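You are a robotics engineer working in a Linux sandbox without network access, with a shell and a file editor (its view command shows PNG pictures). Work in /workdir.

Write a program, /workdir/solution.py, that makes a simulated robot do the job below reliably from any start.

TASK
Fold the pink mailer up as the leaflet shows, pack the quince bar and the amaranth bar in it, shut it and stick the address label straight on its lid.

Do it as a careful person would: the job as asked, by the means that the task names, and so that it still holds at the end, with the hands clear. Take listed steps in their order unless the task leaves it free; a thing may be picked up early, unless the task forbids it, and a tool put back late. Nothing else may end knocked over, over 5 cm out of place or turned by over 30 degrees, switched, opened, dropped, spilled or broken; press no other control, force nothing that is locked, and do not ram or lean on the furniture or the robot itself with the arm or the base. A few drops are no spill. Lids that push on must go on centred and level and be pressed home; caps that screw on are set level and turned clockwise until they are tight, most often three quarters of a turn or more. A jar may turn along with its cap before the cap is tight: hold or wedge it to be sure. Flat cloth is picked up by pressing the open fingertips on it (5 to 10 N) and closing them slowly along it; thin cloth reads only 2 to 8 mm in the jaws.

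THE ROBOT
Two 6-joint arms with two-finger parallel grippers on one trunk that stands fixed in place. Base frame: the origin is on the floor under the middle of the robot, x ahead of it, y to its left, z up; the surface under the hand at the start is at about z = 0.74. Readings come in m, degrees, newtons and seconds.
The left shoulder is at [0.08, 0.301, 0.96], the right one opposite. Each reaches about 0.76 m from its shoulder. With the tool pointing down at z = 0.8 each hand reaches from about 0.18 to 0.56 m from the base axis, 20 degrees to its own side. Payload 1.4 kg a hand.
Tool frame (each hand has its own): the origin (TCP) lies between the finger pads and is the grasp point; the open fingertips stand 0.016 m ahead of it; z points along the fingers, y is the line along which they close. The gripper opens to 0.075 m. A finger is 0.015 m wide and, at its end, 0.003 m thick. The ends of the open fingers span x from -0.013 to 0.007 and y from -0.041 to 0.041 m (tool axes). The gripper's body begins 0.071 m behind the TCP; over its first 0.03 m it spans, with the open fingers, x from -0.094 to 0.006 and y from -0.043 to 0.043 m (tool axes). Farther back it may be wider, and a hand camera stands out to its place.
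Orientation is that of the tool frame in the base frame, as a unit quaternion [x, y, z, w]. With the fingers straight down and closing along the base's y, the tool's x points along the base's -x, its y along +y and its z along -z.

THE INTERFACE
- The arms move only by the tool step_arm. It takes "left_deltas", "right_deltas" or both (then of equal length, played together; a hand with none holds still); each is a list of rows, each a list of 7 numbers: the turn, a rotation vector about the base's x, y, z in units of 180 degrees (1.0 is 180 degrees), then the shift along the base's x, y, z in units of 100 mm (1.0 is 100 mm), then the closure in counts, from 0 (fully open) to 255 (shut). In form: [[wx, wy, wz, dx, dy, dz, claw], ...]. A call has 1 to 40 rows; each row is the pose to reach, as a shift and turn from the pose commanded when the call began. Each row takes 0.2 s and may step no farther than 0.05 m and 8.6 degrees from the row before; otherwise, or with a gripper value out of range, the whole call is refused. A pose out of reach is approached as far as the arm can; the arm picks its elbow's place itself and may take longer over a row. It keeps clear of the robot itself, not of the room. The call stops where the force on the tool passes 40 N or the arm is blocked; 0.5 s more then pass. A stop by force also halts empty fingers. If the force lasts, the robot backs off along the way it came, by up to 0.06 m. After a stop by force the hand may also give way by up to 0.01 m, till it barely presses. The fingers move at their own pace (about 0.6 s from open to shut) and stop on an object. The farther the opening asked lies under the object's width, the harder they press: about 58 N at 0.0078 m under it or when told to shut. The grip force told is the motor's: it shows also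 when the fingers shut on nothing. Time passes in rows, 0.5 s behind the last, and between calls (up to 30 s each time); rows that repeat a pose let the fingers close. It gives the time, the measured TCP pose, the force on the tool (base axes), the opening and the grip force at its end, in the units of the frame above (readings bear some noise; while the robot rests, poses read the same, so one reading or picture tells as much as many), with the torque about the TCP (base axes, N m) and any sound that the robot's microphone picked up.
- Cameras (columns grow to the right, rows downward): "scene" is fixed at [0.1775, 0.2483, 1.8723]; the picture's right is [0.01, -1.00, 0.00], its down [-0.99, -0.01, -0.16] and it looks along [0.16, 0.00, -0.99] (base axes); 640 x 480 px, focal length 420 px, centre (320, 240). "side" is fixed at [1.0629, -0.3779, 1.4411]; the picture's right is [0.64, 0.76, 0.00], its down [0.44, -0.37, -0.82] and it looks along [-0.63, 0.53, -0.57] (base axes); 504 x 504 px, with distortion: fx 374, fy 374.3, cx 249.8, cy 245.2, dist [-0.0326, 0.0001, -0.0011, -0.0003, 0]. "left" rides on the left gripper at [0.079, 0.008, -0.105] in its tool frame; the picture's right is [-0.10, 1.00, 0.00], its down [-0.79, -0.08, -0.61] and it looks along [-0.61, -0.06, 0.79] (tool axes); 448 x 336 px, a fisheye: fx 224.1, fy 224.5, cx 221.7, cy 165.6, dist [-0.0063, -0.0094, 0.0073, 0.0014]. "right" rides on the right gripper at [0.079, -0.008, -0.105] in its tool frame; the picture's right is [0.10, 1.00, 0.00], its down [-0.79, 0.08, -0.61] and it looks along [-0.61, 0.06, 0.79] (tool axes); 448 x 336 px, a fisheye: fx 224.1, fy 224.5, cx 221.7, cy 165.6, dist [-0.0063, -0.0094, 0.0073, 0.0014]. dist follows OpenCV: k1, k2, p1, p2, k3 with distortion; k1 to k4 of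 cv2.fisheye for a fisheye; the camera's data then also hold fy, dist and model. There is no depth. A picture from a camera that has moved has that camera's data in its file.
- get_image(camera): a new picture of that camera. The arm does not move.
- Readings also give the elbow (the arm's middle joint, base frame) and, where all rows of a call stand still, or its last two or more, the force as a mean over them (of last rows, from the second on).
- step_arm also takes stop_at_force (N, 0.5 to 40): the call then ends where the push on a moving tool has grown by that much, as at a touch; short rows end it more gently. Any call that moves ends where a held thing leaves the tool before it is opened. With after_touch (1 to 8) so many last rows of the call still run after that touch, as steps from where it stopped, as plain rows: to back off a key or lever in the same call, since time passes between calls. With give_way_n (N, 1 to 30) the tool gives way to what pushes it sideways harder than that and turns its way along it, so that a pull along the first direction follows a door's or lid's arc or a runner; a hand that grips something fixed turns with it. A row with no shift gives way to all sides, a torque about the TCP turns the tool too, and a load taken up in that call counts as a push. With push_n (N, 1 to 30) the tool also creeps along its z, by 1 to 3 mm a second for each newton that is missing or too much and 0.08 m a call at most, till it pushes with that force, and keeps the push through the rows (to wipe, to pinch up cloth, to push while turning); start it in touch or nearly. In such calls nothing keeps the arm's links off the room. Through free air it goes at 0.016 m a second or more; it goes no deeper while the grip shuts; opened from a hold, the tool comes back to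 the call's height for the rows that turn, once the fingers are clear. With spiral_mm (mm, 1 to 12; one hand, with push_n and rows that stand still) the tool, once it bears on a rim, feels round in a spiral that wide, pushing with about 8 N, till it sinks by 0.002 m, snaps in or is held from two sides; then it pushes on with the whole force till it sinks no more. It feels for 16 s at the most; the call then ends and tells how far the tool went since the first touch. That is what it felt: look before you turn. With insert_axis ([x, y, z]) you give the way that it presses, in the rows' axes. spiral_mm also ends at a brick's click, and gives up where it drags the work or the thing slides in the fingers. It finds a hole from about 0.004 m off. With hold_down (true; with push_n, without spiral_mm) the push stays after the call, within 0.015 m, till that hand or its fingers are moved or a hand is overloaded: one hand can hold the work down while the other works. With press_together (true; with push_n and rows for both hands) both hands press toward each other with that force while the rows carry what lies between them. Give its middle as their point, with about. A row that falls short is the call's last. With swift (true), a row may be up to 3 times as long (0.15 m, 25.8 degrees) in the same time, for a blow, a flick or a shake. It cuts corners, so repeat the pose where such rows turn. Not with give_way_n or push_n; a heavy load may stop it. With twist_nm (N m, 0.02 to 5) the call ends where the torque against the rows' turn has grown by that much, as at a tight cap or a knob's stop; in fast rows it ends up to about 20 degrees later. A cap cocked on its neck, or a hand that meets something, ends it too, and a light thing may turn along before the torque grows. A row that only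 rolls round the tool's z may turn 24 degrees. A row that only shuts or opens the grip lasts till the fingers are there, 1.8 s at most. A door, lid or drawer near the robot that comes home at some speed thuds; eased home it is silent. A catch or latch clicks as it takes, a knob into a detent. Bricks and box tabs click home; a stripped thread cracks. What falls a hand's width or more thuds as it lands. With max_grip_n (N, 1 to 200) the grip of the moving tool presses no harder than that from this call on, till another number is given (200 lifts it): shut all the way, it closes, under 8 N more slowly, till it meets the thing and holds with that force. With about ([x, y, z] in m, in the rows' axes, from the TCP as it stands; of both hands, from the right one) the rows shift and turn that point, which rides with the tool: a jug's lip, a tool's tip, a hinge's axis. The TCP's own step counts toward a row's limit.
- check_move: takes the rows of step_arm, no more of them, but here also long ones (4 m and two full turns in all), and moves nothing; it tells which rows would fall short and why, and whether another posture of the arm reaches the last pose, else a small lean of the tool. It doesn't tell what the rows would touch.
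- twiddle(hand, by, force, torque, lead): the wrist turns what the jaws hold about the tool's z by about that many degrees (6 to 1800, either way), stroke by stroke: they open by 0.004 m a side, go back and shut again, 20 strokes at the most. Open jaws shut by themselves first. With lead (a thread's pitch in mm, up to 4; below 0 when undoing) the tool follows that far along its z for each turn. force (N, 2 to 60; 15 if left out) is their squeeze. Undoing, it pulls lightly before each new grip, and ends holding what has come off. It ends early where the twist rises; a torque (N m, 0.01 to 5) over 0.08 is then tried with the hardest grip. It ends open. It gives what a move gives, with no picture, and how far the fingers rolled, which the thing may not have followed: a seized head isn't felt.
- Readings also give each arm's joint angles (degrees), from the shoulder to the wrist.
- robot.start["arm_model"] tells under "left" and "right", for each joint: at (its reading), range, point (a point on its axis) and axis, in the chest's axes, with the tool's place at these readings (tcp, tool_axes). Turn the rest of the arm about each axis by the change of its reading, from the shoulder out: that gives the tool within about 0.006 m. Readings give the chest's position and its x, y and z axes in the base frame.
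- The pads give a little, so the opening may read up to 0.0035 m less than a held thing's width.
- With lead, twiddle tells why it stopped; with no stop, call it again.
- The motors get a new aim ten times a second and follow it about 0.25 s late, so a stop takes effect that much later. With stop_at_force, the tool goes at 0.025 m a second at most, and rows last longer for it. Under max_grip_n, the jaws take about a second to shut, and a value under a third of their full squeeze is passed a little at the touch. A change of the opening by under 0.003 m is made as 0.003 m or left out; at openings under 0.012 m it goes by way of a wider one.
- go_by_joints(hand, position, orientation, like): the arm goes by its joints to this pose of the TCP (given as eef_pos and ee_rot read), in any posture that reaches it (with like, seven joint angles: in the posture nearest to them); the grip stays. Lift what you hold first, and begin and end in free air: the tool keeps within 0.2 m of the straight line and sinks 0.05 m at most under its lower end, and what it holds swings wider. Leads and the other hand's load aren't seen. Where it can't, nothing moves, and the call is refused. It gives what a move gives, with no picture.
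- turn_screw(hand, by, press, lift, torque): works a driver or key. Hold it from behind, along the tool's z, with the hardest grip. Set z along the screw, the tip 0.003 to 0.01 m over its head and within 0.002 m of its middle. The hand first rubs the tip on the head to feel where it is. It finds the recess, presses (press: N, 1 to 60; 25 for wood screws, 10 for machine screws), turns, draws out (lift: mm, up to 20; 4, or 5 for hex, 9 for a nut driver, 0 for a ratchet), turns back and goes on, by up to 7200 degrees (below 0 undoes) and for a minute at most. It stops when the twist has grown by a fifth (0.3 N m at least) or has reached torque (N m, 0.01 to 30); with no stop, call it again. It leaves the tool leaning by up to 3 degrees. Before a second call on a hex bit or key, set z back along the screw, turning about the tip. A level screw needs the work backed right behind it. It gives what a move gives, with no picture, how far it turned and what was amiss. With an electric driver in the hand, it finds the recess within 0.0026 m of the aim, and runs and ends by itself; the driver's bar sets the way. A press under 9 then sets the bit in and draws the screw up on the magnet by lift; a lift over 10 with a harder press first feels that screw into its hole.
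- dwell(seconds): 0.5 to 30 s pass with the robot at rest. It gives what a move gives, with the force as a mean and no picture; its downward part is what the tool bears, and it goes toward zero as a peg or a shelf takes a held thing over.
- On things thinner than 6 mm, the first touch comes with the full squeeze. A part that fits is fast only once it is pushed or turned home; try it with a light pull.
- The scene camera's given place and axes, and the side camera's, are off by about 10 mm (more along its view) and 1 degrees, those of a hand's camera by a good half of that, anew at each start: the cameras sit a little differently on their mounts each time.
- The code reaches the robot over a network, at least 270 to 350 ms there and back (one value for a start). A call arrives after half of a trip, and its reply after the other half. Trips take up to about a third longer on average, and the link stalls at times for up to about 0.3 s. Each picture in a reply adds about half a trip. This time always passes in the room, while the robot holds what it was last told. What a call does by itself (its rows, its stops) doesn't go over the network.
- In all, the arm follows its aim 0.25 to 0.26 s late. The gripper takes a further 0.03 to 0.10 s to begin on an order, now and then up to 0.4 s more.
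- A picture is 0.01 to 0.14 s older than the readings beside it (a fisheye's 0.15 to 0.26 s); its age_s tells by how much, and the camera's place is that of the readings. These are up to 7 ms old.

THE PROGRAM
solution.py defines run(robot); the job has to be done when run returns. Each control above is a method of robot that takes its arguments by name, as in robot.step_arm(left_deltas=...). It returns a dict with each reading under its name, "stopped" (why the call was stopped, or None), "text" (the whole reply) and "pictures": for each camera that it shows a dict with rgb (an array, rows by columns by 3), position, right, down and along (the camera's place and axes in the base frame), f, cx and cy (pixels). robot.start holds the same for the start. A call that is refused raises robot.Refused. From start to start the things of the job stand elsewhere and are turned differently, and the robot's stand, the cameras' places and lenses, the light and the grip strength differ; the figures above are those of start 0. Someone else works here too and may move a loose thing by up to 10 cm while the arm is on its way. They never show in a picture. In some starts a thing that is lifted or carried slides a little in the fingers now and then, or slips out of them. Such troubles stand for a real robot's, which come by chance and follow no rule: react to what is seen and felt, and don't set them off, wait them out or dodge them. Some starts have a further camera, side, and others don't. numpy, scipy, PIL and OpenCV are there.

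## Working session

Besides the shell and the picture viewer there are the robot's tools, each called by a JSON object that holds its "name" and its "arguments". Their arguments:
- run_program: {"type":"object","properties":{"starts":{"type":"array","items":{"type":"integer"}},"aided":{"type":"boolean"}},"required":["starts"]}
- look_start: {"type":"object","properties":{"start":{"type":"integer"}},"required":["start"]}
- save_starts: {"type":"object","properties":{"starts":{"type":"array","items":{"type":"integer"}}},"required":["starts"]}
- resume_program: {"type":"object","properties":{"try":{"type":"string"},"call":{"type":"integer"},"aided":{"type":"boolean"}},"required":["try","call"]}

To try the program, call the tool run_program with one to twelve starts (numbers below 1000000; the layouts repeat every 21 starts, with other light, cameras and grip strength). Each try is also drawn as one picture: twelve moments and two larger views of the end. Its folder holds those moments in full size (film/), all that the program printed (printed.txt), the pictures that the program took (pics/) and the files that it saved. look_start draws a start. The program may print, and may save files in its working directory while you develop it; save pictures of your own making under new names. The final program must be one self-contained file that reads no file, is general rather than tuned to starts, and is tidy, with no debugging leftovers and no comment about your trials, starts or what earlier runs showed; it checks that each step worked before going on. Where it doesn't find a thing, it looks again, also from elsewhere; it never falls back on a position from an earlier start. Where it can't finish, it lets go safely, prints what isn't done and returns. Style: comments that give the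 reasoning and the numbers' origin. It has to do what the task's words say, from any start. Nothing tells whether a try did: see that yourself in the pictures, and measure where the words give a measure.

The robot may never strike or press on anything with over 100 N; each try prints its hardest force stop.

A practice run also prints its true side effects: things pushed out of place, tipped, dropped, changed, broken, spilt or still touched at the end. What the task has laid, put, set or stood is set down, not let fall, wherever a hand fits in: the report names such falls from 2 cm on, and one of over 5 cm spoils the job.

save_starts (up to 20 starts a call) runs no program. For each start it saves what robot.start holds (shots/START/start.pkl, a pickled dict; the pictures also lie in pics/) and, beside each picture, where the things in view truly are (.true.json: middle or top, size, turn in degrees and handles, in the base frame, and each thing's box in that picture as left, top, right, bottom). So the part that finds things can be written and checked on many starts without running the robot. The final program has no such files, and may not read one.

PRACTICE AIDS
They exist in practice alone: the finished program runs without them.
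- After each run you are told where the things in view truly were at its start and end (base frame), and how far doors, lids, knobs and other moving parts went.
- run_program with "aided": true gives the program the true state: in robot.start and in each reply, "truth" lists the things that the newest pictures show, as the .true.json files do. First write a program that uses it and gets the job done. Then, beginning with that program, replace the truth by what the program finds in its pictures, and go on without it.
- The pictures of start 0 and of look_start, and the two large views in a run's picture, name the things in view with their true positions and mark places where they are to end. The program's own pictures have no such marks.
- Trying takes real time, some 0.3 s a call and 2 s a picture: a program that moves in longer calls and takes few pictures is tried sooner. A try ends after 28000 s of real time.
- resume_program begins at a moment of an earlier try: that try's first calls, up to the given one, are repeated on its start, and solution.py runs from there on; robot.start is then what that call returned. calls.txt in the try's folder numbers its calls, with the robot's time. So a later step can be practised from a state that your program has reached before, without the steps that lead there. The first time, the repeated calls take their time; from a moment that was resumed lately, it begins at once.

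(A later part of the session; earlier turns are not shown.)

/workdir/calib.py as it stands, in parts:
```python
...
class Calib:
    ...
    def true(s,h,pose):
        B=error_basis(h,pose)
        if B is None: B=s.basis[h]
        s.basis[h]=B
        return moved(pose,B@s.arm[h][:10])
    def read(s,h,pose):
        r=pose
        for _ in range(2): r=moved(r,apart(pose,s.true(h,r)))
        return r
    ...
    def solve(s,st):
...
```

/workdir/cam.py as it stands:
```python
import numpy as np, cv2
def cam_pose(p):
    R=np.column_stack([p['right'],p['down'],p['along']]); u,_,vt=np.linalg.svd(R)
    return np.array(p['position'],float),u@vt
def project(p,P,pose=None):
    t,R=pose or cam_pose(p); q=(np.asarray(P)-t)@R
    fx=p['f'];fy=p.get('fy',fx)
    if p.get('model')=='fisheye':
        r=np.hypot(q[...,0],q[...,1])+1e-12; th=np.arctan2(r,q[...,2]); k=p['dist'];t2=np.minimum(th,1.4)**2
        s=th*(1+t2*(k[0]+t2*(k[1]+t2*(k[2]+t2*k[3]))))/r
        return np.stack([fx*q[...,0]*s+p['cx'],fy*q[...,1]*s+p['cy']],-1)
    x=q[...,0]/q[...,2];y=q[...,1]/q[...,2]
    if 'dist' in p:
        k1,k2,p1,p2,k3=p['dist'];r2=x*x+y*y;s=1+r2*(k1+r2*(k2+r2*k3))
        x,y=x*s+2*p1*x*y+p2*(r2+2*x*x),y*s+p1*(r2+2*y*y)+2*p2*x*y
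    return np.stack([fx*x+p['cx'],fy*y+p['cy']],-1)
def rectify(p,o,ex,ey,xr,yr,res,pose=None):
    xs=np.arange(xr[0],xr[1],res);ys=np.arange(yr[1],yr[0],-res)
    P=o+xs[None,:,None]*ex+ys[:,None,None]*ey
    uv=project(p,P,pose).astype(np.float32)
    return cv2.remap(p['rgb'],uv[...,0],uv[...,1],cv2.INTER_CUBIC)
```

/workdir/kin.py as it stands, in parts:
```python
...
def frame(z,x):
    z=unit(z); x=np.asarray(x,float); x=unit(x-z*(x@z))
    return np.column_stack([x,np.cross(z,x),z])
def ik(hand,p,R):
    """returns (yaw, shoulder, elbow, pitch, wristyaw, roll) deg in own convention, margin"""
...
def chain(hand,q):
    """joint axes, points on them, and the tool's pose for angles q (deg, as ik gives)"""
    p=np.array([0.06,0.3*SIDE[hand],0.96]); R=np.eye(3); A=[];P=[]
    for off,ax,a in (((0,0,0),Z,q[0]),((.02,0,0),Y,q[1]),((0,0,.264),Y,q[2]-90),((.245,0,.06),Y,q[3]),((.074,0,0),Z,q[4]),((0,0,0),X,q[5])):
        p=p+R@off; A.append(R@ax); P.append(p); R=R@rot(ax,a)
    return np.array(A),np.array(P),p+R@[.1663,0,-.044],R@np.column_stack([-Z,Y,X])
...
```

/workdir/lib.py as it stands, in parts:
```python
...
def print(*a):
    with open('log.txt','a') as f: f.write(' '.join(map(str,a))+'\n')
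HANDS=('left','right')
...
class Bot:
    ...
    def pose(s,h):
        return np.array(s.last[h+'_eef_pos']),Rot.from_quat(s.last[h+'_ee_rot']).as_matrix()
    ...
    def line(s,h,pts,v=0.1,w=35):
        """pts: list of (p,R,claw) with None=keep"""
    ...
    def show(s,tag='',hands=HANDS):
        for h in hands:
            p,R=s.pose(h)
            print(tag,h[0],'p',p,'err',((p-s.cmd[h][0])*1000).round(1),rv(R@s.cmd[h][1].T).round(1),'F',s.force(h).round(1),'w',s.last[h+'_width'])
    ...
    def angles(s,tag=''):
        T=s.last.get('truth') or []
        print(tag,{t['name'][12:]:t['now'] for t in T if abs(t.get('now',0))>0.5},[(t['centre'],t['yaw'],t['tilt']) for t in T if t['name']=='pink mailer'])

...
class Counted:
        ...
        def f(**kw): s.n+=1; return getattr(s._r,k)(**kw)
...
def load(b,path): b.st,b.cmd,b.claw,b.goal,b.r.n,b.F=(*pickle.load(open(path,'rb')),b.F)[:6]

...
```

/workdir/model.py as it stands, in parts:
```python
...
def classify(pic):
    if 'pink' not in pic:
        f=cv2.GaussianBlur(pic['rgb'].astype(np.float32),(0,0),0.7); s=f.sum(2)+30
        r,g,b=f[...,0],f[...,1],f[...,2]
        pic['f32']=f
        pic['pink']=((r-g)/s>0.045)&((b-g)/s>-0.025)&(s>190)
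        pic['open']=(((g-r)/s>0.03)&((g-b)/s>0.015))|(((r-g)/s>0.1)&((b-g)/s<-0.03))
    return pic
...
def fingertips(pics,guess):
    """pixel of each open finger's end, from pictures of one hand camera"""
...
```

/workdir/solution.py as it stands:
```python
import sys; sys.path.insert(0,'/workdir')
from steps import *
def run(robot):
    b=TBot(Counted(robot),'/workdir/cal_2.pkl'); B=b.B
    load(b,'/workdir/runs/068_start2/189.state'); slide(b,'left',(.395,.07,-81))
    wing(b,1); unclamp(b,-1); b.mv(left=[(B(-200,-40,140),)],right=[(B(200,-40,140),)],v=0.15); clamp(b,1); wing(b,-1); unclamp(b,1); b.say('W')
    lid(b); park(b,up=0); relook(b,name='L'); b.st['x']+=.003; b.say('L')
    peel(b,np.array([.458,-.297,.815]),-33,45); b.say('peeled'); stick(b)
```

```bash
cd /workdir; for r in 035 036 057 061 066 068; do echo "== $r"; tail -n +4 runs/${r}_start2/solution.py; done; cat runs/035_start2/log.txt | head -30; grep -n "^def " tmp/tab.py tmp/low.py; cat tmp/low.py
```

```text
== 035
POSE=('x','y','yaw','front','back','lid')
def overfold(b,h,H,n,r,top,dwell=6):
    for aim,N in ((144,6),(150,8),(152,12),(152,16)):
        b.mv(**{h:sweep(b,H,n,r,[aim],N)},v=0.04); b.say(f'over {N} {felt(b,h,H,n):.0f}'); print('   ',angle(b,'front wall'),angle(b,'back wall'),angle(b,'lid'))
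        if felt(b,h,H,n)>151: break
    b.last=b.r.dwell(seconds=dwell); b.say('held')
steps.overfold=overfold
def run(robot):
    b=TBot(Counted(robot),'/workdir/cal_2.pkl'); B=b.B
    load(b,'/workdir/runs/013_start2/B.state'); park(b,up=0.03)
    walls(b); relook(b,POSE); b.say('end')
== 036
def run(robot):
    b=TBot(Counted(robot),'/workdir/cal_2.pkl'); B=b.B; s=1
    load(b,'/workdir/runs/035_start2/63.state')
    b.mv(left=[(B(-200,100,230),b.RB(-35,20,160)),(B(-150,-40,190),)],v=0.2)
    carry(b,'left',(0.385,0.07,-90)); park(b,'left',up=0.03)
    relook(b,POSE,'A'); b.say('A')
    ears(b,-1); unbrace(b,-1); ears(b,1); square(b,1); side(b,1); y=-18; tri(b,'rolled')
    def wp(x,z,lam,w,N=4,D=0):
        mid=np.array([x,y,z])+(w/2)*np.array([sc(lam)[0],0,-sc(lam)[1]])
        return (B(*mid),upright(b,s,lam),claw_of(w),b.V(N,0,-D))
    for q in ((74,30,-6,40,4,2),(80,20,-6,40,5,4),(81,15,-6,40,7,5),(81,10,-6,40,9,6)):
        b.mv(right=[wp(*q)],v=0.02); b.say('in'); tri(b,q)
    b.mv(right=[wp(80,20,-6,40,0,0),wp(60,30,0,40,0,0)],v=0.02); b.say('off'); tri(b,'off')
== 057
    b=TBot(Counted(robot),'/workdir/cal_2.pkl'); B=b.B
    load(b,'/workdir/runs/036_start2/71.state'); b.st['x']+=.003; carry(b,'left',(.385,.105,-90)); park(b,'left',up=.03); relook(b); b.st['x']+=.002
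    ears(b,1); unbrace(b,1); ears(b,-1); square(b,-1); side(b,-1); shut(b.st,'L')
    b.mv(left=[(B(-130,-45,130),)]); unbrace(b,-1); b.mv(right=[(B(200,-40,130),)],v=0.15); brace(b,1)
    side(b,1); shut(b.st,'R'); clear(b); relook(b,('x','y','yaw','lid'),'S2'); b.st['x']+=.002; b.say('S2')
    clamp(b,-1); slide(b,'left',(.41,.08,-38)); unclamp(b,-1); b.mv(left=[(B(-140,-25,195),),(B(-150,110,195),)],v=.15); park(b,'left',up=0); relook(b,('x','y','yaw','lid')); b.st['x']+=.002
    pack(b,(0.356,0.467),0,3,20); pack(b,(0.49,0.466),0,23,18); park(b,'left',up=0); relook(b,('x','y','yaw','lid'),'P'); b.st['x']+=.002; b.say('P')
    b.mv(left=swing(b,'left',B(-150,110,195),b.RB(0,12,180))+[(B(-140,-25,195),)],v=.2); clamp(b,-1); slide(b,'left',(.395,.07,-85))
    wing(b,1); unclamp(b,-1); b.mv(left=[(B(-200,-40,140),)],right=[(B(200,-40,140),)],v=0.15); clamp(b,1); wing(b,-1); unclamp(b,1); b.say('W')
    lid(b); park(b,up=0); relook(b,name='L'); b.st['x']+=.002; b.say('L')
== 061
    b=TBot(Counted(robot),'/workdir/cal_2.pkl'); B=b.B
    load(b,'/workdir/runs/057_start2/99.state'); b.st.update(bearL=88,back=68); square(b,-1); side(b,-1); shut(b.st,'L')
    b.mv(left=[(B(-130,-45,130),)]); unbrace(b,-1); b.mv(right=[(B(200,-40,130),)],v=0.15); brace(b,1)
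    side(b,1); shut(b.st,'R'); clear(b); relook(b,('x','y','yaw','lid'),'S2'); b.st['x']+=.002; b.say('S2')
    clamp(b,-1); slide(b,'left',(.41,.08,-38)); unclamp(b,-1); b.mv(left=[(B(-140,-25,195),),(B(-150,110,195),)],v=.15); park(b,'left',up=0); relook(b,('x','y','yaw','lid')); b.st['x']+=.002
    pack(b,(0.356,0.467),0,3,20); pack(b,(0.49,0.466),0,23,18); park(b,'left',up=0); relook(b,('x','y','yaw','lid'),'P'); b.st['x']+=.002; b.say('P')
    b.mv(left=swing(b,'left',B(-150,110,195),b.RB(0,12,180))+[(B(-140,-25,195),)],v=.2); clamp(b,-1); slide(b,'left',(.395,.07,-85))
    wing(b,1); unclamp(b,-1); b.mv(left=[(B(-200,-40,140),)],right=[(B(200,-40,140),)],v=0.15); clamp(b,1); wing(b,-1); unclamp(b,1); b.say('W')
    lid(b); park(b,up=0); relook(b,name='L'); b.st['x']+=.002; b.say('L')
== 066
    b=TBot(Counted(robot),'/workdir/cal_2.pkl'); B=b.B
    load(b,'/workdir/runs/061_start2/104.state'); b.st.update(front=86,back=86); unbrace(b,-1); steady(b,-1); side(b,-1); shut(b.st,'L')
    b.mv(left=[(B(-130,-45,130),)]); unsteady(b,-1); steady(b,1)
    side(b,1); shut(b.st,'R'); b.mv(right=[(B(130,-45,130),)]); unsteady(b,1); clear(b); relook(b,('x','y','yaw','lid'),'S2'); b.st['x']+=.002; b.say('S2')
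    clamp(b,-1); slide(b,'left',(.41,.08,-38)); unclamp(b,-1); b.mv(left=[(B(-140,-25,195),),(B(-150,110,195),)],v=.15); park(b,'left',up=0); relook(b,('x','y','yaw','lid')); b.st['x']+=.002
    pack(b,(0.356,0.467),0,3,20); pack(b,(0.49,0.466),0,23,18); park(b,'left',up=0); relook(b,('x','y','yaw','lid'),'P'); b.st['x']+=.002; b.say('P')
    b.mv(left=swing(b,'left',B(-150,110,195),b.RB(0,12,180))+[(B(-140,-25,195),)],v=.2); clamp(b,-1); slide(b,'left',(.395,.07,-81))
    wing(b,1); unclamp(b,-1); b.mv(left=[(B(-200,-40,140),)],right=[(B(200,-40,140),)],v=0.15); clamp(b,1); wing(b,-1); unclamp(b,1); b.say('W')
    lid(b); park(b,up=0); relook(b,name='L'); b.st['x']+=.002; b.say('L')
== 068
    b=TBot(Counted(robot),'/workdir/cal_2.pkl'); B=b.B
    load(b,'/workdir/runs/066_start2/133.state')
    side(b,1); shut(b.st,'R'); b.mv(right=[(B(130,-45,130),)]); unsteady(b,1); clear(b); relook(b,('x','y','yaw','lid'),'S2'); b.st['x']+=.002; b.say('S2')
    clamp(b,-1); slide(b,'left',(.41,.08,-38)); unclamp(b,-1); b.mv(left=[(B(-140,-25,195),),(B(-150,110,195),)],v=.15); park(b,'left',up=0); relook(b,('x','y','yaw','lid')); b.st['x']+=.002
    pack(b,(0.356,0.467),0,3,20); pack(b,(0.49,0.466),0,23,18); park(b,'left',up=0); relook(b,('x','y','yaw','lid'),'P'); b.st['x']+=.002; b.say('P')
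    b.mv(left=swing(b,'left',B(-150,110,195),b.RB(0,12,180))+[(B(-140,-25,195),)],v=.2); clamp(b,-1); slide(b,'left',(.395,.07,-81))
    wing(b,1); unclamp(b,-1); b.mv(left=[(B(-200,-40,140),)],right=[(B(200,-40,140),)],v=0.15); clamp(b,1); wing(b,-1); unclamp(b,1); b.say('W')
    lid(b); park(b,up=0); relook(b,name='L'); b.st['x']+=.002; b.say('L')
#27 hold l 22,75,-1 
#30 edge l 22,72,0 r 28,-85,3 
#31 arc l 22,73,0 r 28,-27,131 e-2,-5,-4 back=46 front=9 Router=4 box off 2,15 yaw -0 tilt 46
#32 wait r 28,-27,131 e-2,-5,-4 box off 2,15 yaw -0 tilt 46
#33 off l 22,74,-1 r 30,-60,137 back=14 front=0 Louter=3 box off 3,1 yaw -0 tilt 14
#34 prop l 22,74,0 r 30,-91,20 back=18 box off 3,2 yaw -0 tilt 18
#37 base l 41,8,0 r 31,-95,15 e1,-7,-3 front=32 Router=1 
#38 front l 41,8,0 r 31,-88,39 front=49 
#40 held l 41,8,0 r -44,-39,2 e-4,-7,-3 front=22 
#42 look x=397 y=29 yaw=-6 front=23 back=16 219 0.21 T ([0.4, 0.028], -6.0, 0)
#43 spiral l -1,76,51 e-1,-3,5 r -44,-38,2 e-4,-6,-3 back=67 
#44 back l -1,16,41 r -44,-38,2 e-4,-6,-3 back=132 
#45 over 6 144 l -1,11,37 r -44,-38,2 e-4,-6,-3 back=138 Lbear=-5 Rbear=-5 
    21.9 137.7 0.1
#46 over 8 150 l -1,8,32 r -44,-38,2 e-4,-6,-3 back=143 Lbear=-15 Rbear=-15 
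    21.9 142.6 0.1
#47 over 12 153 l -1,6,29 r -44,-38,2 e-4,-6,-3 back=146 lid=-3 Lbear=-25 Rbear=-25 
    21.9 146.0 -3.1
#48 held l -2,5,29 r -44,-38,2 e-4,-6,-3 Lbear=-28 Rbear=-28 
#49 off l 9,159,79 r -44,-38,2 e-4,-6,-3 back=86 Lbear=-13 
#52 held l -29,23,0 r 41,-152,16 back=74 lid=-0 Rbear=-13 
#53 front l -28,23,1 r 33,-25,41 front=125 
#54 over 6 140 l -28,23,1 r 33,-18,35 front=136 Louter=0 
    135.6 74.1 -0.5
#55 over 8 146 l -28,23,1 r 33,-16,31 front=140 Rfear=-8 Lfear=-8 
    139.8 74.0 -0.5
#56 over 12 150 l -28,23,1 r 33,-14,29 front=144 Rfear=-18 Lfear=-18 
    143.5 74.0 -0.5
#57 over 16 153 l -28,23,1 r 32,-13,27 front=146 Rfear=-25 Lfear=-25 
    146.1 74.0 -0.5
import pickle,json,glob,numpy as np,cv2,sys
P,T=pickle.load(open('/workdir/tmp/low.pkl','rb'))
im=np.full((420,1100,3),255,np.uint8); uv=lambda p:np.c_[(.6-p[:,1])*1000,(.6-p[:,0])*1000].astype(int)
for zmax,col in ((.84,(210,210,210)),(.825,(200,160,120)),(.765,(0,0,200))):
    u=uv(P[P[:,2]<zmax]); u=u[(u>=0).all(1)&(u[:,0]<1100)&(u[:,1]<420)]; im[u[:,1],u[:,0]]=col
for i in range(21):
    d=json.load(open(f'/workdir/shots/{i}/pics/000_scene.true.json')); d=d if isinstance(d,list) else d.get('things',d)
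    L=[t for t in d if t['name']=='address label']
    if not L: continue
    c=np.array(L[0]['centre'][:2]); a=np.radians(L[0]['yaw']+90); e=np.array([np.cos(a),np.sin(a)]); n=np.array([-e[1],e[0]])
    for poly in ([c+e*x+n*y for x,y in ((-.04,-.028),(.04,-.028),(.04,.028),(-.04,.028))],[c+e*(x+.044)+n*y for x,y in ((-.06,-.06),(.06,-.06),(.06,.06),(-.06,.06))]):
        cv2.polylines(im,[uv(np.array(poly))],True,(0,120,0),1)
    q=P[P[:,2]<.825]; x=(q[:,:2]-c)@e; y=(q[:,:2]-c)@n
    dd=np.minimum(np.hypot(np.maximum(abs(x)-.04,0),np.maximum(abs(y)-.028,0)),np.hypot(np.maximum(abs(x-.044)-.06,0),np.maximum(abs(y)-.06,0)))
    if dd.min()<.02: print(i,c,round(dd.min()*1000),sorted({f'{int(k)}{T[int(k)]}' for k in q[dd<.015,3]}))
cv2.imwrite('/workdir/tmp/a.png',im)
```

```bash
cd /workdir; cat > tmp/col.py <<'E'
import sys,json,pickle; sys.path.insert(0,'/workdir')
from model import *
rows={n:[] for n in ('quince bar','amaranth bar','address label')}
for k in range(21):
    T=json.load(open(f'shots/{k}/pics/000_scene.true.json')); T=T if isinstance(T,list) else T.get('things',T)
    p=pickle.load(open(f'shots/{k}/start.pkl','rb'))['pictures']['scene']
    for t in T:
        if t['name'] in rows:
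            c=np.array(t['centre']); c[2]+=.01*('bar' in t['name']); a=np.radians(t['yaw'])
            rows[t['name']].append(rectify(p,c,np.array([np.cos(a),np.sin(a),0]),np.array([-np.sin(a),np.cos(a),0]),(-.075,.0749),(-.06,.0599),.0015)[...,::-1])
ims=[np.hstack((v+[v[0]*0]*12)[i:i+11]) for v in rows.values() for i in (0,11)]
cv2.imwrite('tmp/m.png',np.vstack(ims))
E
python tmp/col.py
```

```text
(no output)
```

View /workdir/tmp/m.png

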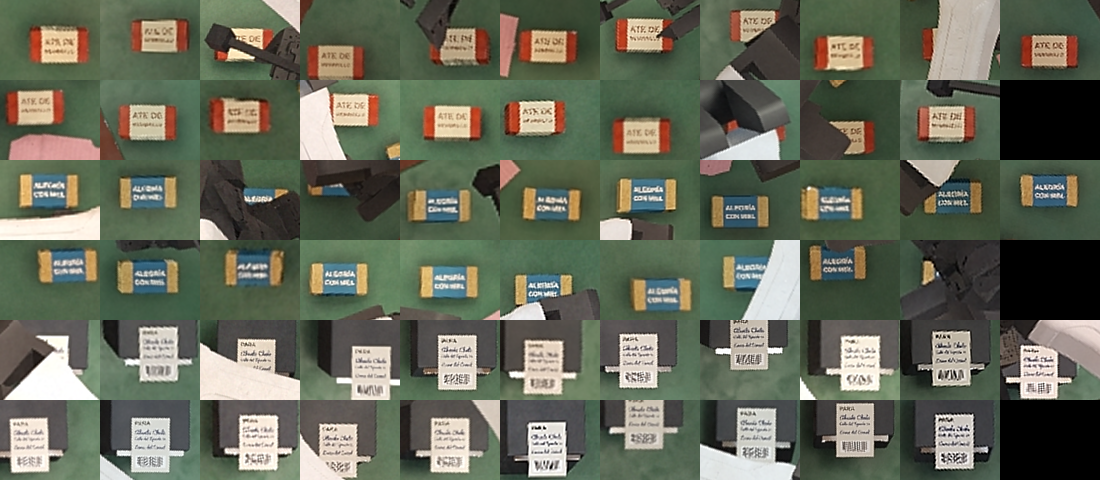

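```bash
cd /workdir; cat > tmp/col.py <<'E'
import sys,json,pickle; sys.path.insert(0,'/workdir')
from model import *
import matplotlib; matplotlib.use('Agg')
E
python -c "import matplotlib" 2>&1; cat > tmp/col.py <<'E'
import sys,json,pickle; sys.path.insert(0,'/workdir')
from model import *
im=np.full((700,800,3),255,np.uint8); rng=np.random.default_rng(0); out=[]
def ch(f): s=f.sum(-1)+30; return (f[...,0]-f[...,1])/s,(f[...,2]-f[...,1])/s,s
for k in range(21):
    T=json.load(open(f'shots/{k}/pics/000_scene.true.json')); T=T if isinstance(T,list) else T.get('things',T)
    P=pickle.load(open(f'shots/{k}/start.pkl','rb'))['pictures']
    for cam in ('scene','left','right'):
        p=classify(P[cam]); f=p['f32']; a,b,s=ch(f)
        g=(a<-.02)&(b<-.01); pk=p['pink']&(a<.2)
        out.append([np.median(x[m]) if m.sum()>500 else np.nan for m in (g,pk) for x in (a,b,s)])
    p=P['scene']
    for t in T:
        if t['name'] in ('quince bar','amaranth bar','address label'):
            c=np.array(t['centre']); f=cv2.GaussianBlur(rectify(p,c,X,Y,(-.07,.07),(-.07,.07),.003).astype(np.float32),(0,0),.7).reshape(-1,3)
            a,b,s=ch(f)
            for i in rng.choice(len(f),900): cv2.circle(im,(int(300+a[i]*1000),int(300-b[i]*1000)),1,tuple(map(float,f[i,::-1])),-1)
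for v in np.arange(-.3,.51,.1):
    cv2.line(im,(int(300+v*1000),0),(int(300+v*1000),700),(0,0,0) if abs(v)<.01 else (200,200,200)); cv2.line(im,(0,int(300-v*1000)),(800,int(300-v*1000)),(0,0,0) if abs(v)<.01 else (200,200,200))
cv2.imwrite('tmp/m.png',im); np.set_printoptions(suppress=True,precision=3)
print(np.nanpercentile(out,[0,10,50,90,100],axis=0))
E
python tmp/col.py
```

```text
Traceback (most recent call last):
  File "<string>", line 1, in <module>
    import matplotlib
ModuleNotFoundError: No module named 'matplotlib'
[[ -0.112  -0.121 223.307   0.073  -0.019 409.43 ]
 [ -0.095  -0.098 251.996   0.082  -0.015 464.976]
 [ -0.084  -0.085 295.783   0.099  -0.004 515.998]
 [ -0.074  -0.072 331.347   0.118   0.008 597.859]
 [ -0.067  -0.063 366.17    0.134   0.015 683.933]]
```

View /workdir/tmp/m.png

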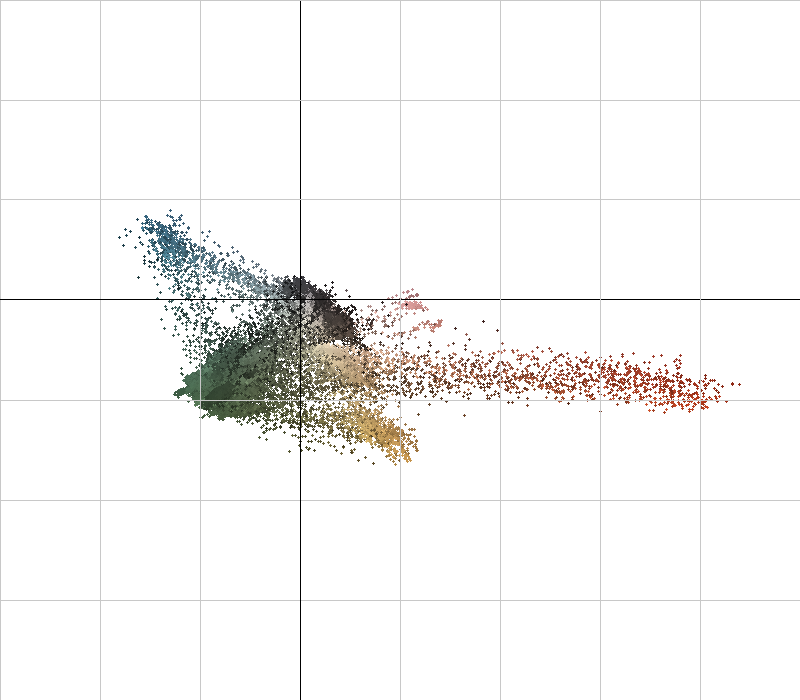

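```bash
mkdir -p /workdir/src && cd /workdir && cat > src/a_geometry.py <<'E'
"""Folds the pink mailer, packs the two bars, shuts the lid and sticks the label on it.

The arms are soft and read a few degrees wrong, while the folds need 2 to 3 mm. So the program first
calibrates hands and cameras on the flat blank, whose outline is known. It then brings the mailer to
one station for each stage, where both hands have room, and works in the mailer's own frame. Card
springs back to about 0.6 of the angle that it was held at, so each fold is taken to about 150
degrees and held there to make it stand near 90.

Places in the base frame are in metres, places on the mailer and jaw gaps in mm, angles in degrees.
A pose is a pair (position, matrix of axes).
"""
import itertools
from collections import namedtuple

import cv2
import numpy as np
from scipy.spatial.transform import Rotation

X, Y, Z = np.eye(3)
ZERO = np.zeros(3)
TABLE = 0.74
LEFT, RIGHT = HANDS = 'left', 'right'
SIGN = {LEFT: -1, RIGHT: 1}                 # the side of the mailer that a hand works on
OTHER = {LEFT: RIGHT, RIGHT: LEFT}


class Trouble(Exception):
    """A move was stopped, or a check found that a step has not worked."""


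# ---------------------------------------------------------------------------------------- geometry

def cos_sin(angle):
    return np.cos(np.radians(angle)), np.sin(np.radians(angle))


def wrap(angle):
    return (angle + 180) % 360 - 180


def span(first, last, step=8):
    return np.linspace(first, last, int(abs(last - first) / step) + 2)


def toward(azimuth):
    return np.array([*cos_sin(azimuth), 0])


def rotation(vector):
    return Rotation.from_rotvec(np.radians(vector)).as_matrix()


def rotation_vector(axes):
    return np.degrees(Rotation.from_matrix(axes).as_rotvec())


def lean(azimuth, tilt, camera):
    """Tool axes: from straight down, the camera on the side `camera`, tilted toward `azimuth`."""
    down = np.column_stack([toward(camera), toward(camera - 90), -Z])
    return rotation(toward(azimuth - 90) * tilt) @ down


def compose(a, b):
    return a[0] + a[1] @ b[0], a[1] @ b[1]


def inverse(pose):
    return -pose[1].T @ pose[0], pose[1].T


def nudged(pose, by):
    """The pose shifted by by[:3] (mm) and turned by by[3:6] (degrees)."""
    return pose[0] + by[:3] / 1000, rotation(by[3:6]) @ pose[1]


def apart(a, b):
    """The nudge that takes pose b to pose a."""
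    return np.r_[(a[0] - b[0]) * 1000, rotation_vector(a[1] @ b[1].T)]


def standing(x, y, yaw, z=TABLE):
    return np.array([x, y, z]), rotation(Z * yaw)


def block(xs, ys, zs=(0,)):
    """All points with these coordinates (mm), in metres."""
    return np.array(list(itertools.product(xs, ys, zs))) / 1000


def least_squares(residuals, x, scale, rounds):
    """Gauss-Newton in which residuals beyond `scale` count less and less; gives x and its information."""
    for _ in range(rounds):
        r = residuals(x)
        jacobian = np.column_stack([(residuals(x + 1e-3 * e) - r) / 1e-3 for e in np.eye(len(x))])
        step = np.zeros(len(x))
        for _ in range(4):
            weight = 1 / np.hypot(1, (r + jacobian @ step) / scale)
            information = jacobian.T @ (jacobian * weight[:, None])
            step = -np.linalg.solve(information, jacobian.T @ (weight * r))
        x = x + step
    return x, information


# ----------------------------------------------------------------------------------------- the arm

# Offsets and axes of the six joints from the shoulder out, and their ranges, after arm_model.
CHAIN = (((0, 0, 0), Z), ((0.02, 0, 0), Y), ((0, 0, 0.264), Y),
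         ((0.245, 0, 0.06), Y), ((0.074, 0, 0), Z), ((0, 0, 0), X))
RANGES = np.array([(-140, 140), (-88, 118), (2, 175), (-88, 88), (-88, 88), (-118, 118)])
STIFFNESS = np.array([220, 260, 170, 14, 16, 11])       # N m per radian: how far the joints give
TIP = np.array([0.001, 0, 0.016])                       # the middle of the fingertips, in tool axes
TO_TIP = np.array([0.1823, 0, -0.045])                  # the same point, from the wrist's centre
# Points over the gripper's body, its camera and the wrist, from the fingertips in tool axes.
BULK = np.concatenate([block((-95, -45, 5), (-47, 0, 47), (-138, -87)),
                       block((61, 103), (-26, 26), (-151, -111)),
                       block((-80, -45, -10), (-35, 0, 35), (-216, -180, -150))])


def shoulder(hand):
    return np.array([0.06, -0.3 * SIGN[hand], 0.96])


def heading(hand, point):
    x, y = point[:2] - shoulder(hand)[:2]
    return np.degrees(np.arctan2(y, x))


def joints(hand, tip, axes):
    """The joint angles that put the fingertips at this pose; beyond reach, the arm is stretched."""
    along = axes[:, 2]
    wrist = tip - TO_TIP[0] * along + TO_TIP[2] * axes[:, 0] - shoulder(hand)
    yaw = np.arctan2(wrist[1], wrist[0])
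    out = toward(np.degrees(yaw))
    across = np.cross(Z, out)
    pitch = (np.arctan2(-along[2], along @ out) + np.pi / 2) % (2 * np.pi) - np.pi / 2
    link = np.cos(pitch) * out - np.sin(pitch) * Z
    bend = wrist - 0.074 * link - 0.02 * out
    upper, fore, distance = 0.264, np.hypot(0.245, 0.06), np.linalg.norm(bend)
    inner = np.arccos(np.clip((upper ** 2 + fore ** 2 - distance ** 2) / (2 * upper * fore), -1, 1))
    lift = np.pi / 2 - np.arctan2(bend[2], bend @ out) - np.arctan2(fore * np.sin(inner),
                                                                    upper - fore * np.cos(inner))
    elbow = np.pi - inner + np.arctan2(0.06, 0.245)
    unrolled = np.cross(across, link)
    roll = np.arctan2(axes[:, 0] @ np.cross(along, unrolled), axes[:, 0] @ unrolled)
    return np.degrees([yaw, lift, elbow, pitch - lift - elbow + np.pi / 2,
                       np.arcsin(np.clip(along @ across, -1, 1)), roll])


def links(hand, angles):
    """The joints' axes, a point on each, and the pose of the fingertips."""
    place, axes, lines, points = shoulder(hand), np.eye(3), [], []
    for (offset, axis), angle in zip(CHAIN, angles - np.array([0, 0, 90, 0, 0, 0])):
        place = place + axes @ offset
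        lines.append(axes @ axis)
        points.append(place)
        axes = axes @ rotation(axis * angle)
    return np.array(lines), np.array(points), (place + axes @ TO_TIP, axes @ np.column_stack([-Z, Y, X]))


def reachable(hand, tip, axes, spare=10):
    """Whether the pose leaves `spare` degrees at each joint and keeps off the robot's chest."""
    angles = joints(hand, tip, axes)
    bulk = BULK @ axes.T + tip
    # The elbow is straight at 14 degrees; the chest's keep-out ends at x = 0.172 and z = 0.925.
    return (min((angles - RANGES[:, 0]).min(), (RANGES[:, 1] - angles).min(), angles[2] - 20) > spare
            and not np.any((bulk[:, 0] < 0.178) & (bulk[:, 2] < 0.935)))


def lowest(axes, gap=0):
    """How far the lowest corner of the fingers' ends lies under the middle of the fingertips."""
    return -(block((-6, 6), (-3 - gap / 2, 3 + gap / 2)) @ axes[2]).min()


E
cat > src/b_mailer.py <<'E'
# -------------------------------------------------------------------------------------- the mailer

# The blank as measured in hand-camera pictures, in mm from the middle of the base: x toward the
# right side wall, y toward the lid. A mailer's state is a dict with the base's x, y and yaw and with
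# the fold angle of each panel that is not flat.
CARD = 3
PLACE = ('x', 'y', 'yaw')
Panel = namedtuple('Panel', 'parent hinge axis outline')


def describe_blank():
    def both_halves(half):
        return half + [(-x, y) for x, y in half[::-1] if x]

    panels = {
        'base': Panel(None, (0, 0), X, both_halves([(88.3, -51.5), (88.3, 51.5)])),
        'front': Panel('base', (0, -51.5), -X, both_halves(
            [(0, -107.7), (5.5, -109.2), (9.5, -113.2), (11, -118.7), (85, -118.7), (85, -51.5)])),
        'back': Panel('base', (0, 51.5), X, both_halves([(85, 51.5), (85, 119.4)])),
        'lid': Panel('back', (0, 119.4), X, both_halves([(77, 119.4), (77, 218.9)])),
        'tuck': Panel('lid', (0, 218.9), X, both_halves(
            [(73, 218.9), (73, 260), (70.3, 270), (63, 277.3), (53, 280)]))}
    ear = [(85, 54), (128, 54.5), (131.8, 58), (131.8, 101.5), (106, 115.5), (85, 117)]
    wing = [(77, 120.5), (88, 121.5), (98, 125), (115, 138), (127, 151), (136, 162), (136, 190), (77, 211.5)]
    for side, s in SIGN.items():
        for name, parent, outline in (
                ('outer', 'base', [(88.3, -53), (156.4, -53), (156.4, 53), (88.3, 53)]),
                ('top', f'{side} outer', [(156.4, -48), (163, -48), (163, 48), (156.4, 48)]),
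                ('inner', f'{side} top', [(163, -48), (228.2, -46), (228.2, 46), (163, 48)]),
                ('front ear', 'front', [(x, -y) for x, y in ear]), ('back ear', 'back', ear),
                ('wing', 'lid', wing)):
            panels[f'{side} {name}'] = Panel(parent, (s * outline[0][0], 0), -s * Y,
                                             [(s * x, y) for x, y in outline])
    return panels


def rim_points(outline):
    """Points 6 mm apart along an outline, anticlockwise, and its direction at each."""
    corners = np.c_[outline, np.zeros(len(outline))] / 1000
    if np.cross(corners, np.roll(corners, -1, 0)).sum() < 0:
        corners = corners[::-1]
    points, directions = [], []
    for a, b in zip(corners, np.roll(corners, -1, 0)):
        length = np.linalg.norm(b - a)
        count = max(1, round(length / 0.006))
        points += [a + (b - a) * (k + 0.5) / count for k in range(count)]
        directions += [(b - a) / length] * count
    return np.array(points), np.array(directions)


PANELS = describe_blank()
RIMS = {name: rim_points(panel.outline) for name, panel in PANELS.items()}


def box_pose(state):
    return standing(*(state[key] for key in PLACE))


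def panel_poses(state):
    """For each panel, the pose that takes a point of the flat blank to its place in the room."""
    poses = {None: compose(box_pose(state), (Z * CARD / 2000, np.eye(3)))}
    for name, panel in PANELS.items():
        hinge = np.array([*panel.hinge, 0]) / 1000
        fold = rotation(panel.axis * state[name]) if state.get(name) else np.eye(3)
        poses[name] = compose(poses[panel.parent], (hinge - fold @ hinge, fold))
    del poses[None]
    return poses


def faces(state):
    """Both faces of all panels as polygons, with corners at most 12 mm apart to follow a fisheye."""
    polygons = []
    for name, (origin, axes) in panel_poses(state).items():
        corners = np.c_[PANELS[name].outline, np.zeros(len(PANELS[name].outline))]
        points = np.concatenate([np.linspace(a, b, int(np.linalg.norm(b - a) / 12) + 1, endpoint=False)
                                 for a, b in zip(corners, np.roll(corners, -1, 0))])
        polygons += [(points + Z * z) / 1000 @ axes.T + origin for z in (-CARD / 2, CARD / 2)]
    return polygons


E
cat > src/c_vision.py <<'E'
# ------------------------------------------------------------------------------------------ vision

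BARS = {'quince bar': (20, 'red', 'cream'), 'amaranth bar': (18, 'tan', 'blue')}    # height, ends, band
FEEDER_TOP = TABLE + 0.075
Found = namedtuple('Found', 'x y yaw score')


class Picture:
    """A camera's picture with its lens, its pose and a mask for each colour that matters."""

    def __init__(self, data):
        self.lens = data
        axes = np.column_stack([data['right'], data['down'], data['along']])
        self.pose = self.told = np.array(data['position'], float), Rotation.from_matrix(axes).as_matrix()
        self.rgb = cv2.GaussianBlur(data['rgb'].astype(np.float32), (0, 0), 0.7)
        # The table is the white balance: its green is scaled to one fixed colour in every picture.
        red, blue, _ = self.chroma()
        table = (red < -0.03) & (blue < -0.03)
        if table.sum() > 3000:
            self.rgb *= np.float32([72, 97, 72]) / np.median(self.rgb[table], axis=0)
        red, blue, light = self.chroma()
        green = (red < -0.03) & (blue < -0.015)
        self.colour = {
            'green': green,
            'pink': (red > 0.045) & (red < 0.24) & (blue > -0.03) & (light > 170),
            'floor': (red > 0.1) & (blue < -0.035),
            'red': (red > 0.17) & (blue < -0.035),
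            'tan': (red > 0.01) & (red < 0.16) & (blue < -0.085),
            'blue': (red < -0.02) & (blue > 0.012),
            'cream': (abs(red - 0.025) < 0.05) & (abs(blue + 0.045) < 0.045) & (light > 330),
            'white': (abs(red - 0.005) < 0.04) & (abs(blue + 0.02) < 0.04) & (light > 380),
            'dark': ~green & (abs(red) < 0.05) & (light < 300)}
        # The black gripper fills a hand camera's picture from row 130 down, and tells nothing.
        self.shown = np.ones(green.shape, np.float32)
        if data.get('model') == 'fisheye':
            self.shown[130:] = ~self.colour['dark'][130:]

    def chroma(self):
        light = self.rgb.sum(2) + 30
        return (self.rgb[..., 0] - self.rgb[..., 1]) / light, (self.rgb[..., 2] - self.rgb[..., 1]) / light, light

    def any_of(self, *colours):
        return np.any([self.colour[name] for name in colours], axis=0).astype(np.float32) * self.shown

    def only(self, *colours):
        """Evidence for a thing of these colours: 1 where they show, -1 where anything else does."""
        return 2 * self.any_of(*colours) - self.shown

    def project(self, points, pose=None):
        place, axes = pose or self.pose
        x, y, z = np.moveaxis((points - place) @ axes, -1, 0)
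        if self.lens.get('model') == 'fisheye':
            radius = np.hypot(x, y) + 1e-12
            angle = np.arctan2(radius, z)
            scale = angle * np.polyval([*self.lens['dist'][::-1], 1], np.minimum(angle, 1.4) ** 2) / radius
        else:
            scale = 1 / np.maximum(z, 1e-3)
        return np.stack([self.lens['f'] * x * scale + self.lens['cx'],
                         self.lens.get('fy', self.lens['f']) * y * scale + self.lens['cy']], -1)

    def on_plane(self, image, plane, cells, step):
        """The image as it lies on the plane z = 0 of a pose, `cells` steps to each side of its origin."""
        line = np.arange(-cells, cells + 1) * step
        points = plane[0] + line[None, :, None] * plane[1][:, 0] + line[:, None, None] * plane[1][:, 1]
        pixels = self.project(points).astype(np.float32)
        return cv2.remap(image, pixels[..., 0], pixels[..., 1], cv2.INTER_LINEAR)

    def match(self, layers, plane, reach, yaws, step):
        """Slides and turns a thing over a plane to where it covers the most evidence.

        Each layer is an evidence image and the polygons of the thing that should cover it. Gives the
        shift and turn in the plane, and the mean evidence there.
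        """
        eye = compose(inverse(plane), self.pose)[0]

        def shadow(points, yaw):
            points = points @ rotation(Z * yaw).T
            return (eye + (points - eye) * (eye[2] / np.maximum(eye[2] - points[:, 2:], 0.02)))[:, :2] / step

        corners = np.concatenate([polygon for _, polygons in layers for polygon in polygons])
        half = int(max(abs(shadow(corners, yaw)).max() for yaw in yaws)) + 2
        slack = round(reach / step)
        views = [self.on_plane(image, plane, half + slack, step) for image, _ in layers]
        best = Found(0, 0, 0, -np.inf)
        for yaw in yaws:
            total, area = 0, 0
            for view, (_, polygons) in zip(views, layers):
                mask = np.zeros((2 * half + 1,) * 2, np.uint8)
                for polygon in polygons:
                    outline = np.round((shadow(polygon, yaw) + half) * 8).astype(np.int32)
                    cv2.fillPoly(mask, [outline if len(outline) > 8 else cv2.convexHull(outline)], 1, shift=3)
                total = total + cv2.matchTemplate(view, mask.astype(np.float32), cv2.TM_CCORR)
                area += mask.sum()
            _, score, _, (column, row) = cv2.minMaxLoc(total / area)
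            if score > best.score:
                best = Found((column - slack) * step, (row - slack) * step, yaw, score)
        return best

    def find(self, layers, height, near, reach, turn, step=0.003):
        """A level thing within `reach` and `turn` of near = (x, y, yaw): first coarsely, then finely."""
        x, y, yaw = near[:3]
        for reach, yaws, step in ((reach, span(-turn, turn, 5), step), (3 * step, span(-5, 5, 0.7), step / 3)):
            found = self.match(layers, standing(x, y, 0, height), reach, yaw + yaws, step)
            x, y, yaw = x + found.x, y + found.y, found.yaw
        return Found(x, y, wrap(yaw), found.score)

    def find_table(self):
        """The table's outline in mm: the hull of the largest green patch, without its thin legs."""
        view = self.on_plane(self.any_of('green', 'pink'), standing(0.5, 0, 0), 200, 0.004) > 0.5
        view = cv2.morphologyEx(view.astype(np.uint8), cv2.MORPH_OPEN, np.ones((13, 13), np.uint8))
        patches, _ = cv2.findContours(view, cv2.RETR_EXTERNAL, cv2.CHAIN_APPROX_SIMPLE)
        if not patches:
            raise Trouble('the table is not in view')
        return (cv2.convexHull(max(patches, key=cv2.contourArea)) * 4 + (-300, -800)).astype(np.float32)

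    def find_mailer(self, state, reach, turn):
        polygons = [polygon - Z * TABLE for polygon in faces({**state, 'x': 0, 'y': 0, 'yaw': 0})]
        evidence = self.any_of('pink') - self.any_of('green', 'floor')
        return self.find([(evidence, polygons)], TABLE, [state[key] for key in PLACE], reach, turn, 0.006)

    def find_bar(self, name, near, reach, floor=0):
        """A bar (85 x 46 mm with a 54 mm paper band) that lies `floor` mm over the table."""
        height, ends, band = BARS[name]
        layers = [(self.only(ends, band), [block((-42.5, 42.5), (-23, 23), (-height, 0))]),
                  (self.only(ends) * 2, [block((s * 28, s * 42), (-22, 22)) for s in (-1, 1)]),
                  (self.only(band), [block((-26, 26), (-22, 22))])]
        return self.find(layers, TABLE + (floor + height) / 1000, (*near[:2], 0), reach, 90)

    def find_label(self, near, reach, turn):
        """The label (80 x 56 mm) on its black feeder; its yaw points from its free end into the feeder."""
        feeder = [block((-8, 100), (s * 32, s * 56)) for s in (-1, 1)] + [block((44, 100), (-32, 32))]
        layers = [(self.only('white', 'cream') * 2, [block((-40, 40), (-28, 28))]), (self.only('dark'), feeder)]
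        return self.find(layers, FEEDER_TOP, near, reach, turn)

    def cover(self, state, pose=None):
        """The mask of the mailer as this picture would show it, at twice the picture's size."""
        mask = np.zeros(np.multiply(self.shown.shape, 2), np.uint8)
        for polygon in faces(state):
            pixels = np.clip(self.project(polygon, pose), -2000, 2000) * 2 + 0.5
            cv2.fillPoly(mask, [np.round(pixels * 8).astype(np.int32)], 1, shift=3)
        return mask

    def outline(self, state, pose):
        """The points of the panels' rims that have the table behind them, with their pixels and normals."""
        mask = self.cover(state, pose)
        size = np.array(self.shown.shape[::-1])
        parts = []
        for name, (origin, axes) in panel_poses(state).items():
            def pixels_of(local):
                return self.project(local @ axes.T + origin, pose)

            points, directions = RIMS[name]
            pixels = pixels_of(points)
            normals = (pixels_of(points + directions * 1e-3) - pixels)[:, ::-1] * (1, -1)
            normals /= np.linalg.norm(normals, axis=1, keepdims=True) + 1e-9
            outward = pixels_of(points + np.cross(directions, Z) * 1e-3) - pixels
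            normals *= np.sign((outward * normals).sum(1))[:, None]
            # Of the card's two faces, the one that shows farther out makes the outline.
            face = np.sign(((pixels_of(points + Z * 1e-3) - pixels) * normals).sum(1))
            points = points + face[:, None] * Z * CARD / 2000
            pixels = pixels_of(points)
            free = np.all((pixels > 3) & (pixels < size - 4), axis=1)
            for distance in (1.5, 4):
                column, row = np.clip(np.round((pixels + normals * distance) * 2 + 0.5), 0, 2 * size - 1).T
                free &= mask[row.astype(int), column.astype(int)] == 0
            parts.append((np.full(free.sum(), name), points[free], pixels[free], normals[free]))
        return [np.concatenate(column) for column in zip(*parts)]

    def edges(self, state, pose, reach):
        """Pairs the outline with the nearest pink edges, within `reach` pixels along its normals.

        Gives a function that tells, for another state and camera pose, how far each pair lies apart.
        """
        names, points, pixels, normals = self.outline(state, pose)
        if not len(names):
            raise Trouble('the mailer is out of view')
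        steps = np.arange(-reach - 5, reach + 5.01, 0.5)
        lines = (pixels[:, None] + steps[None, :, None] * normals[:, None]).astype(np.float32)
        pink, bare, rgb = (cv2.remap(image, lines[..., 0], lines[..., 1], cv2.INTER_LINEAR)
                           for image in (self.any_of('pink'), self.any_of('green', 'floor'), self.rgb))
        pink, bare, k = pink > 0.5, bare > 0.5, np.arange(10, len(steps) - 10)
        edge = pink[:, k - 4] & pink[:, k] & ~pink[:, k + 1] & ~pink[:, k + 5] & (bare[:, k + 4] | bare[:, k + 6])
        nearest, seen = k[np.where(edge, abs(steps[k]), np.inf).argmin(1)], edge.any(1)
        # Within 3 pixels of that change, the share of the inner colour gives the edge to a fraction.
        window = rgb[np.arange(len(lines))[:, None], nearest[:, None] + np.arange(-6, 7)]
        window = window - window[:, -1:]
        share = (window * window[:, :1]).sum(2) / ((window[:, :1] ** 2).sum(2) + 1e-6)
        targets = pixels + normals * (steps[nearest] - 3.25 + np.clip(share, 0, 1).sum(1) / 2)[:, None]
        names, points, targets, normals = names[seen], points[seen], targets[seen], normals[seen]
        groups = {name: names == name for name in set(names)}

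        def distances(state, pose):
            poses, world = panel_poses(state), np.empty_like(points)
            for name, rows in groups.items():
                world[rows] = points[rows] @ poses[name][1].T + poses[name][0]
            return ((self.project(world, pose) - targets) * normals).sum(1)

        return distances


def fit_mailer(pictures, state, free, reaches=(12, 8, 5, 3, 3)):
    """Fits the entries `free` of a state to the outline in these pictures, by ever nearer edges."""
    units = np.array([1e-3 if key in ('x', 'y') else 1 for key in free])
    x = first = np.array([state.get(key, 0) for key in free]) / units

    def state_at(x):
        return {**state, **dict(zip(free, x * units))}

    for reach in reaches:
        fits = [(picture.edges(state_at(x), picture.pose, reach), picture.pose) for picture in pictures]
        # The pull toward the first guess is weak; it holds only what the pictures do not show.
        x, _ = least_squares(lambda x: np.concatenate(
            [distances(state_at(x), pose) for distances, pose in fits] + [(x - first) * reach / 150]), x, reach / 6, 2)
    return state_at(x)


def fit_camera(picture, state):
    """The camera's pose by the flat blank's outline, and its covariance; None without a clear fit."""
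    x, doubt = np.zeros(6), np.array([15, 15, 15, 4, 4, 4])
    for reach in (18, 12, 8, 5, 3, 3):
        distances = picture.edges(state, nudged(picture.pose, x), reach)
        x, information = least_squares(
            lambda x: np.r_[distances(state, nudged(picture.pose, x)), x / doubt * reach / 6], x, reach / 6, 2)
    misfit = abs(distances(state, nudged(picture.pose, x)))
    if len(misfit) < 50 or np.median(misfit) > 0.7:
        return None
    return nudged(picture.pose, x), np.linalg.inv(information) * 0.8 ** 2


def find_fingertips(pictures, guesses):
    """The pixel of each open finger's end: the top of what stays dark in all of a hand's pictures."""
    brightest = np.max([picture.lens['rgb'].max(2) for picture in pictures], 0).astype(np.float32)
    found = []
    for left, top in guesses.astype(int) - 22:
        window = cv2.resize(brightest[top:top + 60, left:left + 45], None, fx=4, fy=4)
        dark = window < (np.percentile(window, 4) + np.median(window[:120])) / 2
        _, patches, sizes, _ = cv2.connectedComponentsWithStats(dark.astype(np.uint8))
        finger = 1 + np.argmax(sizes[1:, cv2.CC_STAT_AREA])
        row = sizes[finger, cv2.CC_STAT_TOP]
        columns = np.nonzero(patches[row + 8] == finger)[0]
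        found.append((left + (columns.mean() + 0.5) / 4 - 0.5, top + row / 4 - 0.5))
    return np.array(found)


E
cat > tmp/v1.py <<'E'
import sys,json,pickle,time; sys.path.insert(0,'/workdir')
exec(''.join(open(f'/workdir/src/{f}.py').read() for f in ('a_geometry','b_mailer','c_vision')))
import kin
rng=np.random.default_rng(0)
for _ in range(200):
    q=rng.uniform([-60,-20,30,-80,-80,-110],[60,80,150,80,80,110]); t,R=links('left',q)[2]
    q0=kin.ik('left',t-R@TIP,R)
    assert abs(q0-joints('left',t,R)).max()<1e-4 and abs(kin.chain('left',q)[2]+R@TIP-t).max()<1e-6
import lib; assert abs(lib.lean(20,30,150)-lean(20,30,150)).max()<1e-9
tm=time.time()
for k in range(21):
    T=json.load(open(f'shots/{k}/pics/000_scene.true.json')); T=T if isinstance(T,list) else T.get('things',T); T={t['name']:t for t in T}
    p=Picture(pickle.load(open(f'shots/{k}/start.pkl','rb'))['pictures']['scene']); out=[]
    def rep(n,f,per=180,o=0):
        t=T.get(n); out.append(f"{n[:2]} {f.score:.2f} "+(f"{np.hypot(f.x-t['centre'][0],f.y-t['centre'][1])*1000:3.0f} {(f.yaw-t['yaw']-o+per/2)%per-per/2:3.0f}" if t else '  -   -'))
    rep('pink mailer',p.find_mailer(dict(x=.45,y=0,yaw=0),.3,180))
    for n in BARS: rep(n,p.find_bar(n,(.5,.3),.4))
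    rep('address label',p.find_label((.45,-.3,0),.35,180),360,90)
    tab=p.find_table(); ins=lambda x,y:cv2.pointPolygonTest(tab,(float(x),float(y)),False)>0
    print(k,' | '.join(out),[next((x for x in range(100,600,2) if ins(x,y)),0) for y in (-150,100,350,470)],[next((y for y in range(800,0,-2) if ins(x,y)),0) for x in (360,490)])
print(time.time()-tm)
E
python tmp/v1.py
```

```text
0 pi 0.93   9  -0 | qu 0.84  16   1 | am 0.36  14   1 | ad 1.03  89  59 [264, 234, 234, 244] [712, 714]
1 pi 0.96  15   1 | qu 0.84  15   1 | am 0.60 360  78 | ad 1.31  16   1 [324, 322, 322, 322] [576, 580]
2 pi 0.80  10  -0 | qu 0.60 338  50 | am 0.64 487  39 | ad 1.24  14  -1 [242, 238, 0, 0] [204, 230]
3 pi 0.97  38  -1 | qu 0.71  39  -1 | am 0.56 421 -31 | ad 1.32  36  -1 [244, 248, 256, 258] [546, 546]
4 pi 0.70  11   0 | qu 0.79 405  40 | am 0.65 485  43 | ad 1.32  11   1 [234, 356, 504, 0] [106, 332]
5 pi 0.96   4  -2 | qu 0.79 511  28 | am 0.61 447 -36 | ad 1.27  16  -0 [232, 202, 270, 308] [576, 586]
6 pi 0.78  13  -0 | qu 0.60 496 -39 | am 0.59 303  45 | ad 1.30  18   1 [250, 252, 0, 0] [320, 288]
7 pi 0.68  25  -0 | qu 0.59 133 -57 | am 0.61 538 -19 | ad 1.30  26   1 [178, 382, 0, 0] [88, 152]
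8 pi 0.83  16   0 | qu 0.80 451 -76 | am 0.61 379  35 | ad 1.30  15   0 [260, 246, 278, 294] [606, 616]
9 pi 0.76   1   0 | qu 0.77   7  -2 | am 0.57 359 -77 | ad 1.30   3   1 [206, 206, 0, 0] [316, 284]
10 pi 0.68  23  -0 | qu 0.84  16   0 | am 0.59 406  56 | ad 1.01  52  50 [246, 246, 248, 248] [602, 602]
11 pi 0.86  31   2 | qu 0.93  31  -0 | am 0.59 461 -48 | ad 1.29  32   3 [300, 294, 288, 286] [616, 620]
12 pi 0.76   4  -0 | qu 0.97   4  -1 | am 0.39   4  -0 | ad 1.32   7   0 [234, 202, 204, 228] [530, 536]
13 pi 0.71  14   0 | qu 0.80  16   0 | am 0.64 403 -63 | ad 1.25  13   0 [460, 0, 0, 0] [0, 0]
14 pi 0.71  21  -1 | qu 0.61 353 -62 | am 0.59 428  59 | ad 1.22  25   1 [254, 250, 246, 246] [650, 650]
15 pi 0.64   6  -0 | qu 0.92   3  -1 | am 0.62 522 -61 | ad 1.05 140  54 [310, 254, 206, 206] [594, 594]
16 pi 0.85  16   0 | qu 0.88  22   0 | am 0.64 623 -18 | ad 1.26  16   2 [244, 258, 280, 300] [544, 546]
17 pi 0.83  29  -0 | qu 0.96  29  -0 | am 0.56 308   2 | ad 1.31  29   1 [358, 360, 390, 412] [154, 556]
18 pi 0.73   9  -1 | qu 0.61 268  66 | am 0.63 428  18 | ad 1.32  11  -1 [254, 260, 0, 0] [282, 232]
19 pi 0.78  21   1 | qu 0.80 386  44 | am 0.64 447 -34 | ad 1.31  16  -1 [318, 336, 0, 0] [130, 150]
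20 pi 0.69   5  -0 | qu 0.76 255  49 | am 0.62 392 -27 | ad 1.30   6  -0 [194, 198, 0, 0] [264, 272]
14.357993125915527
```

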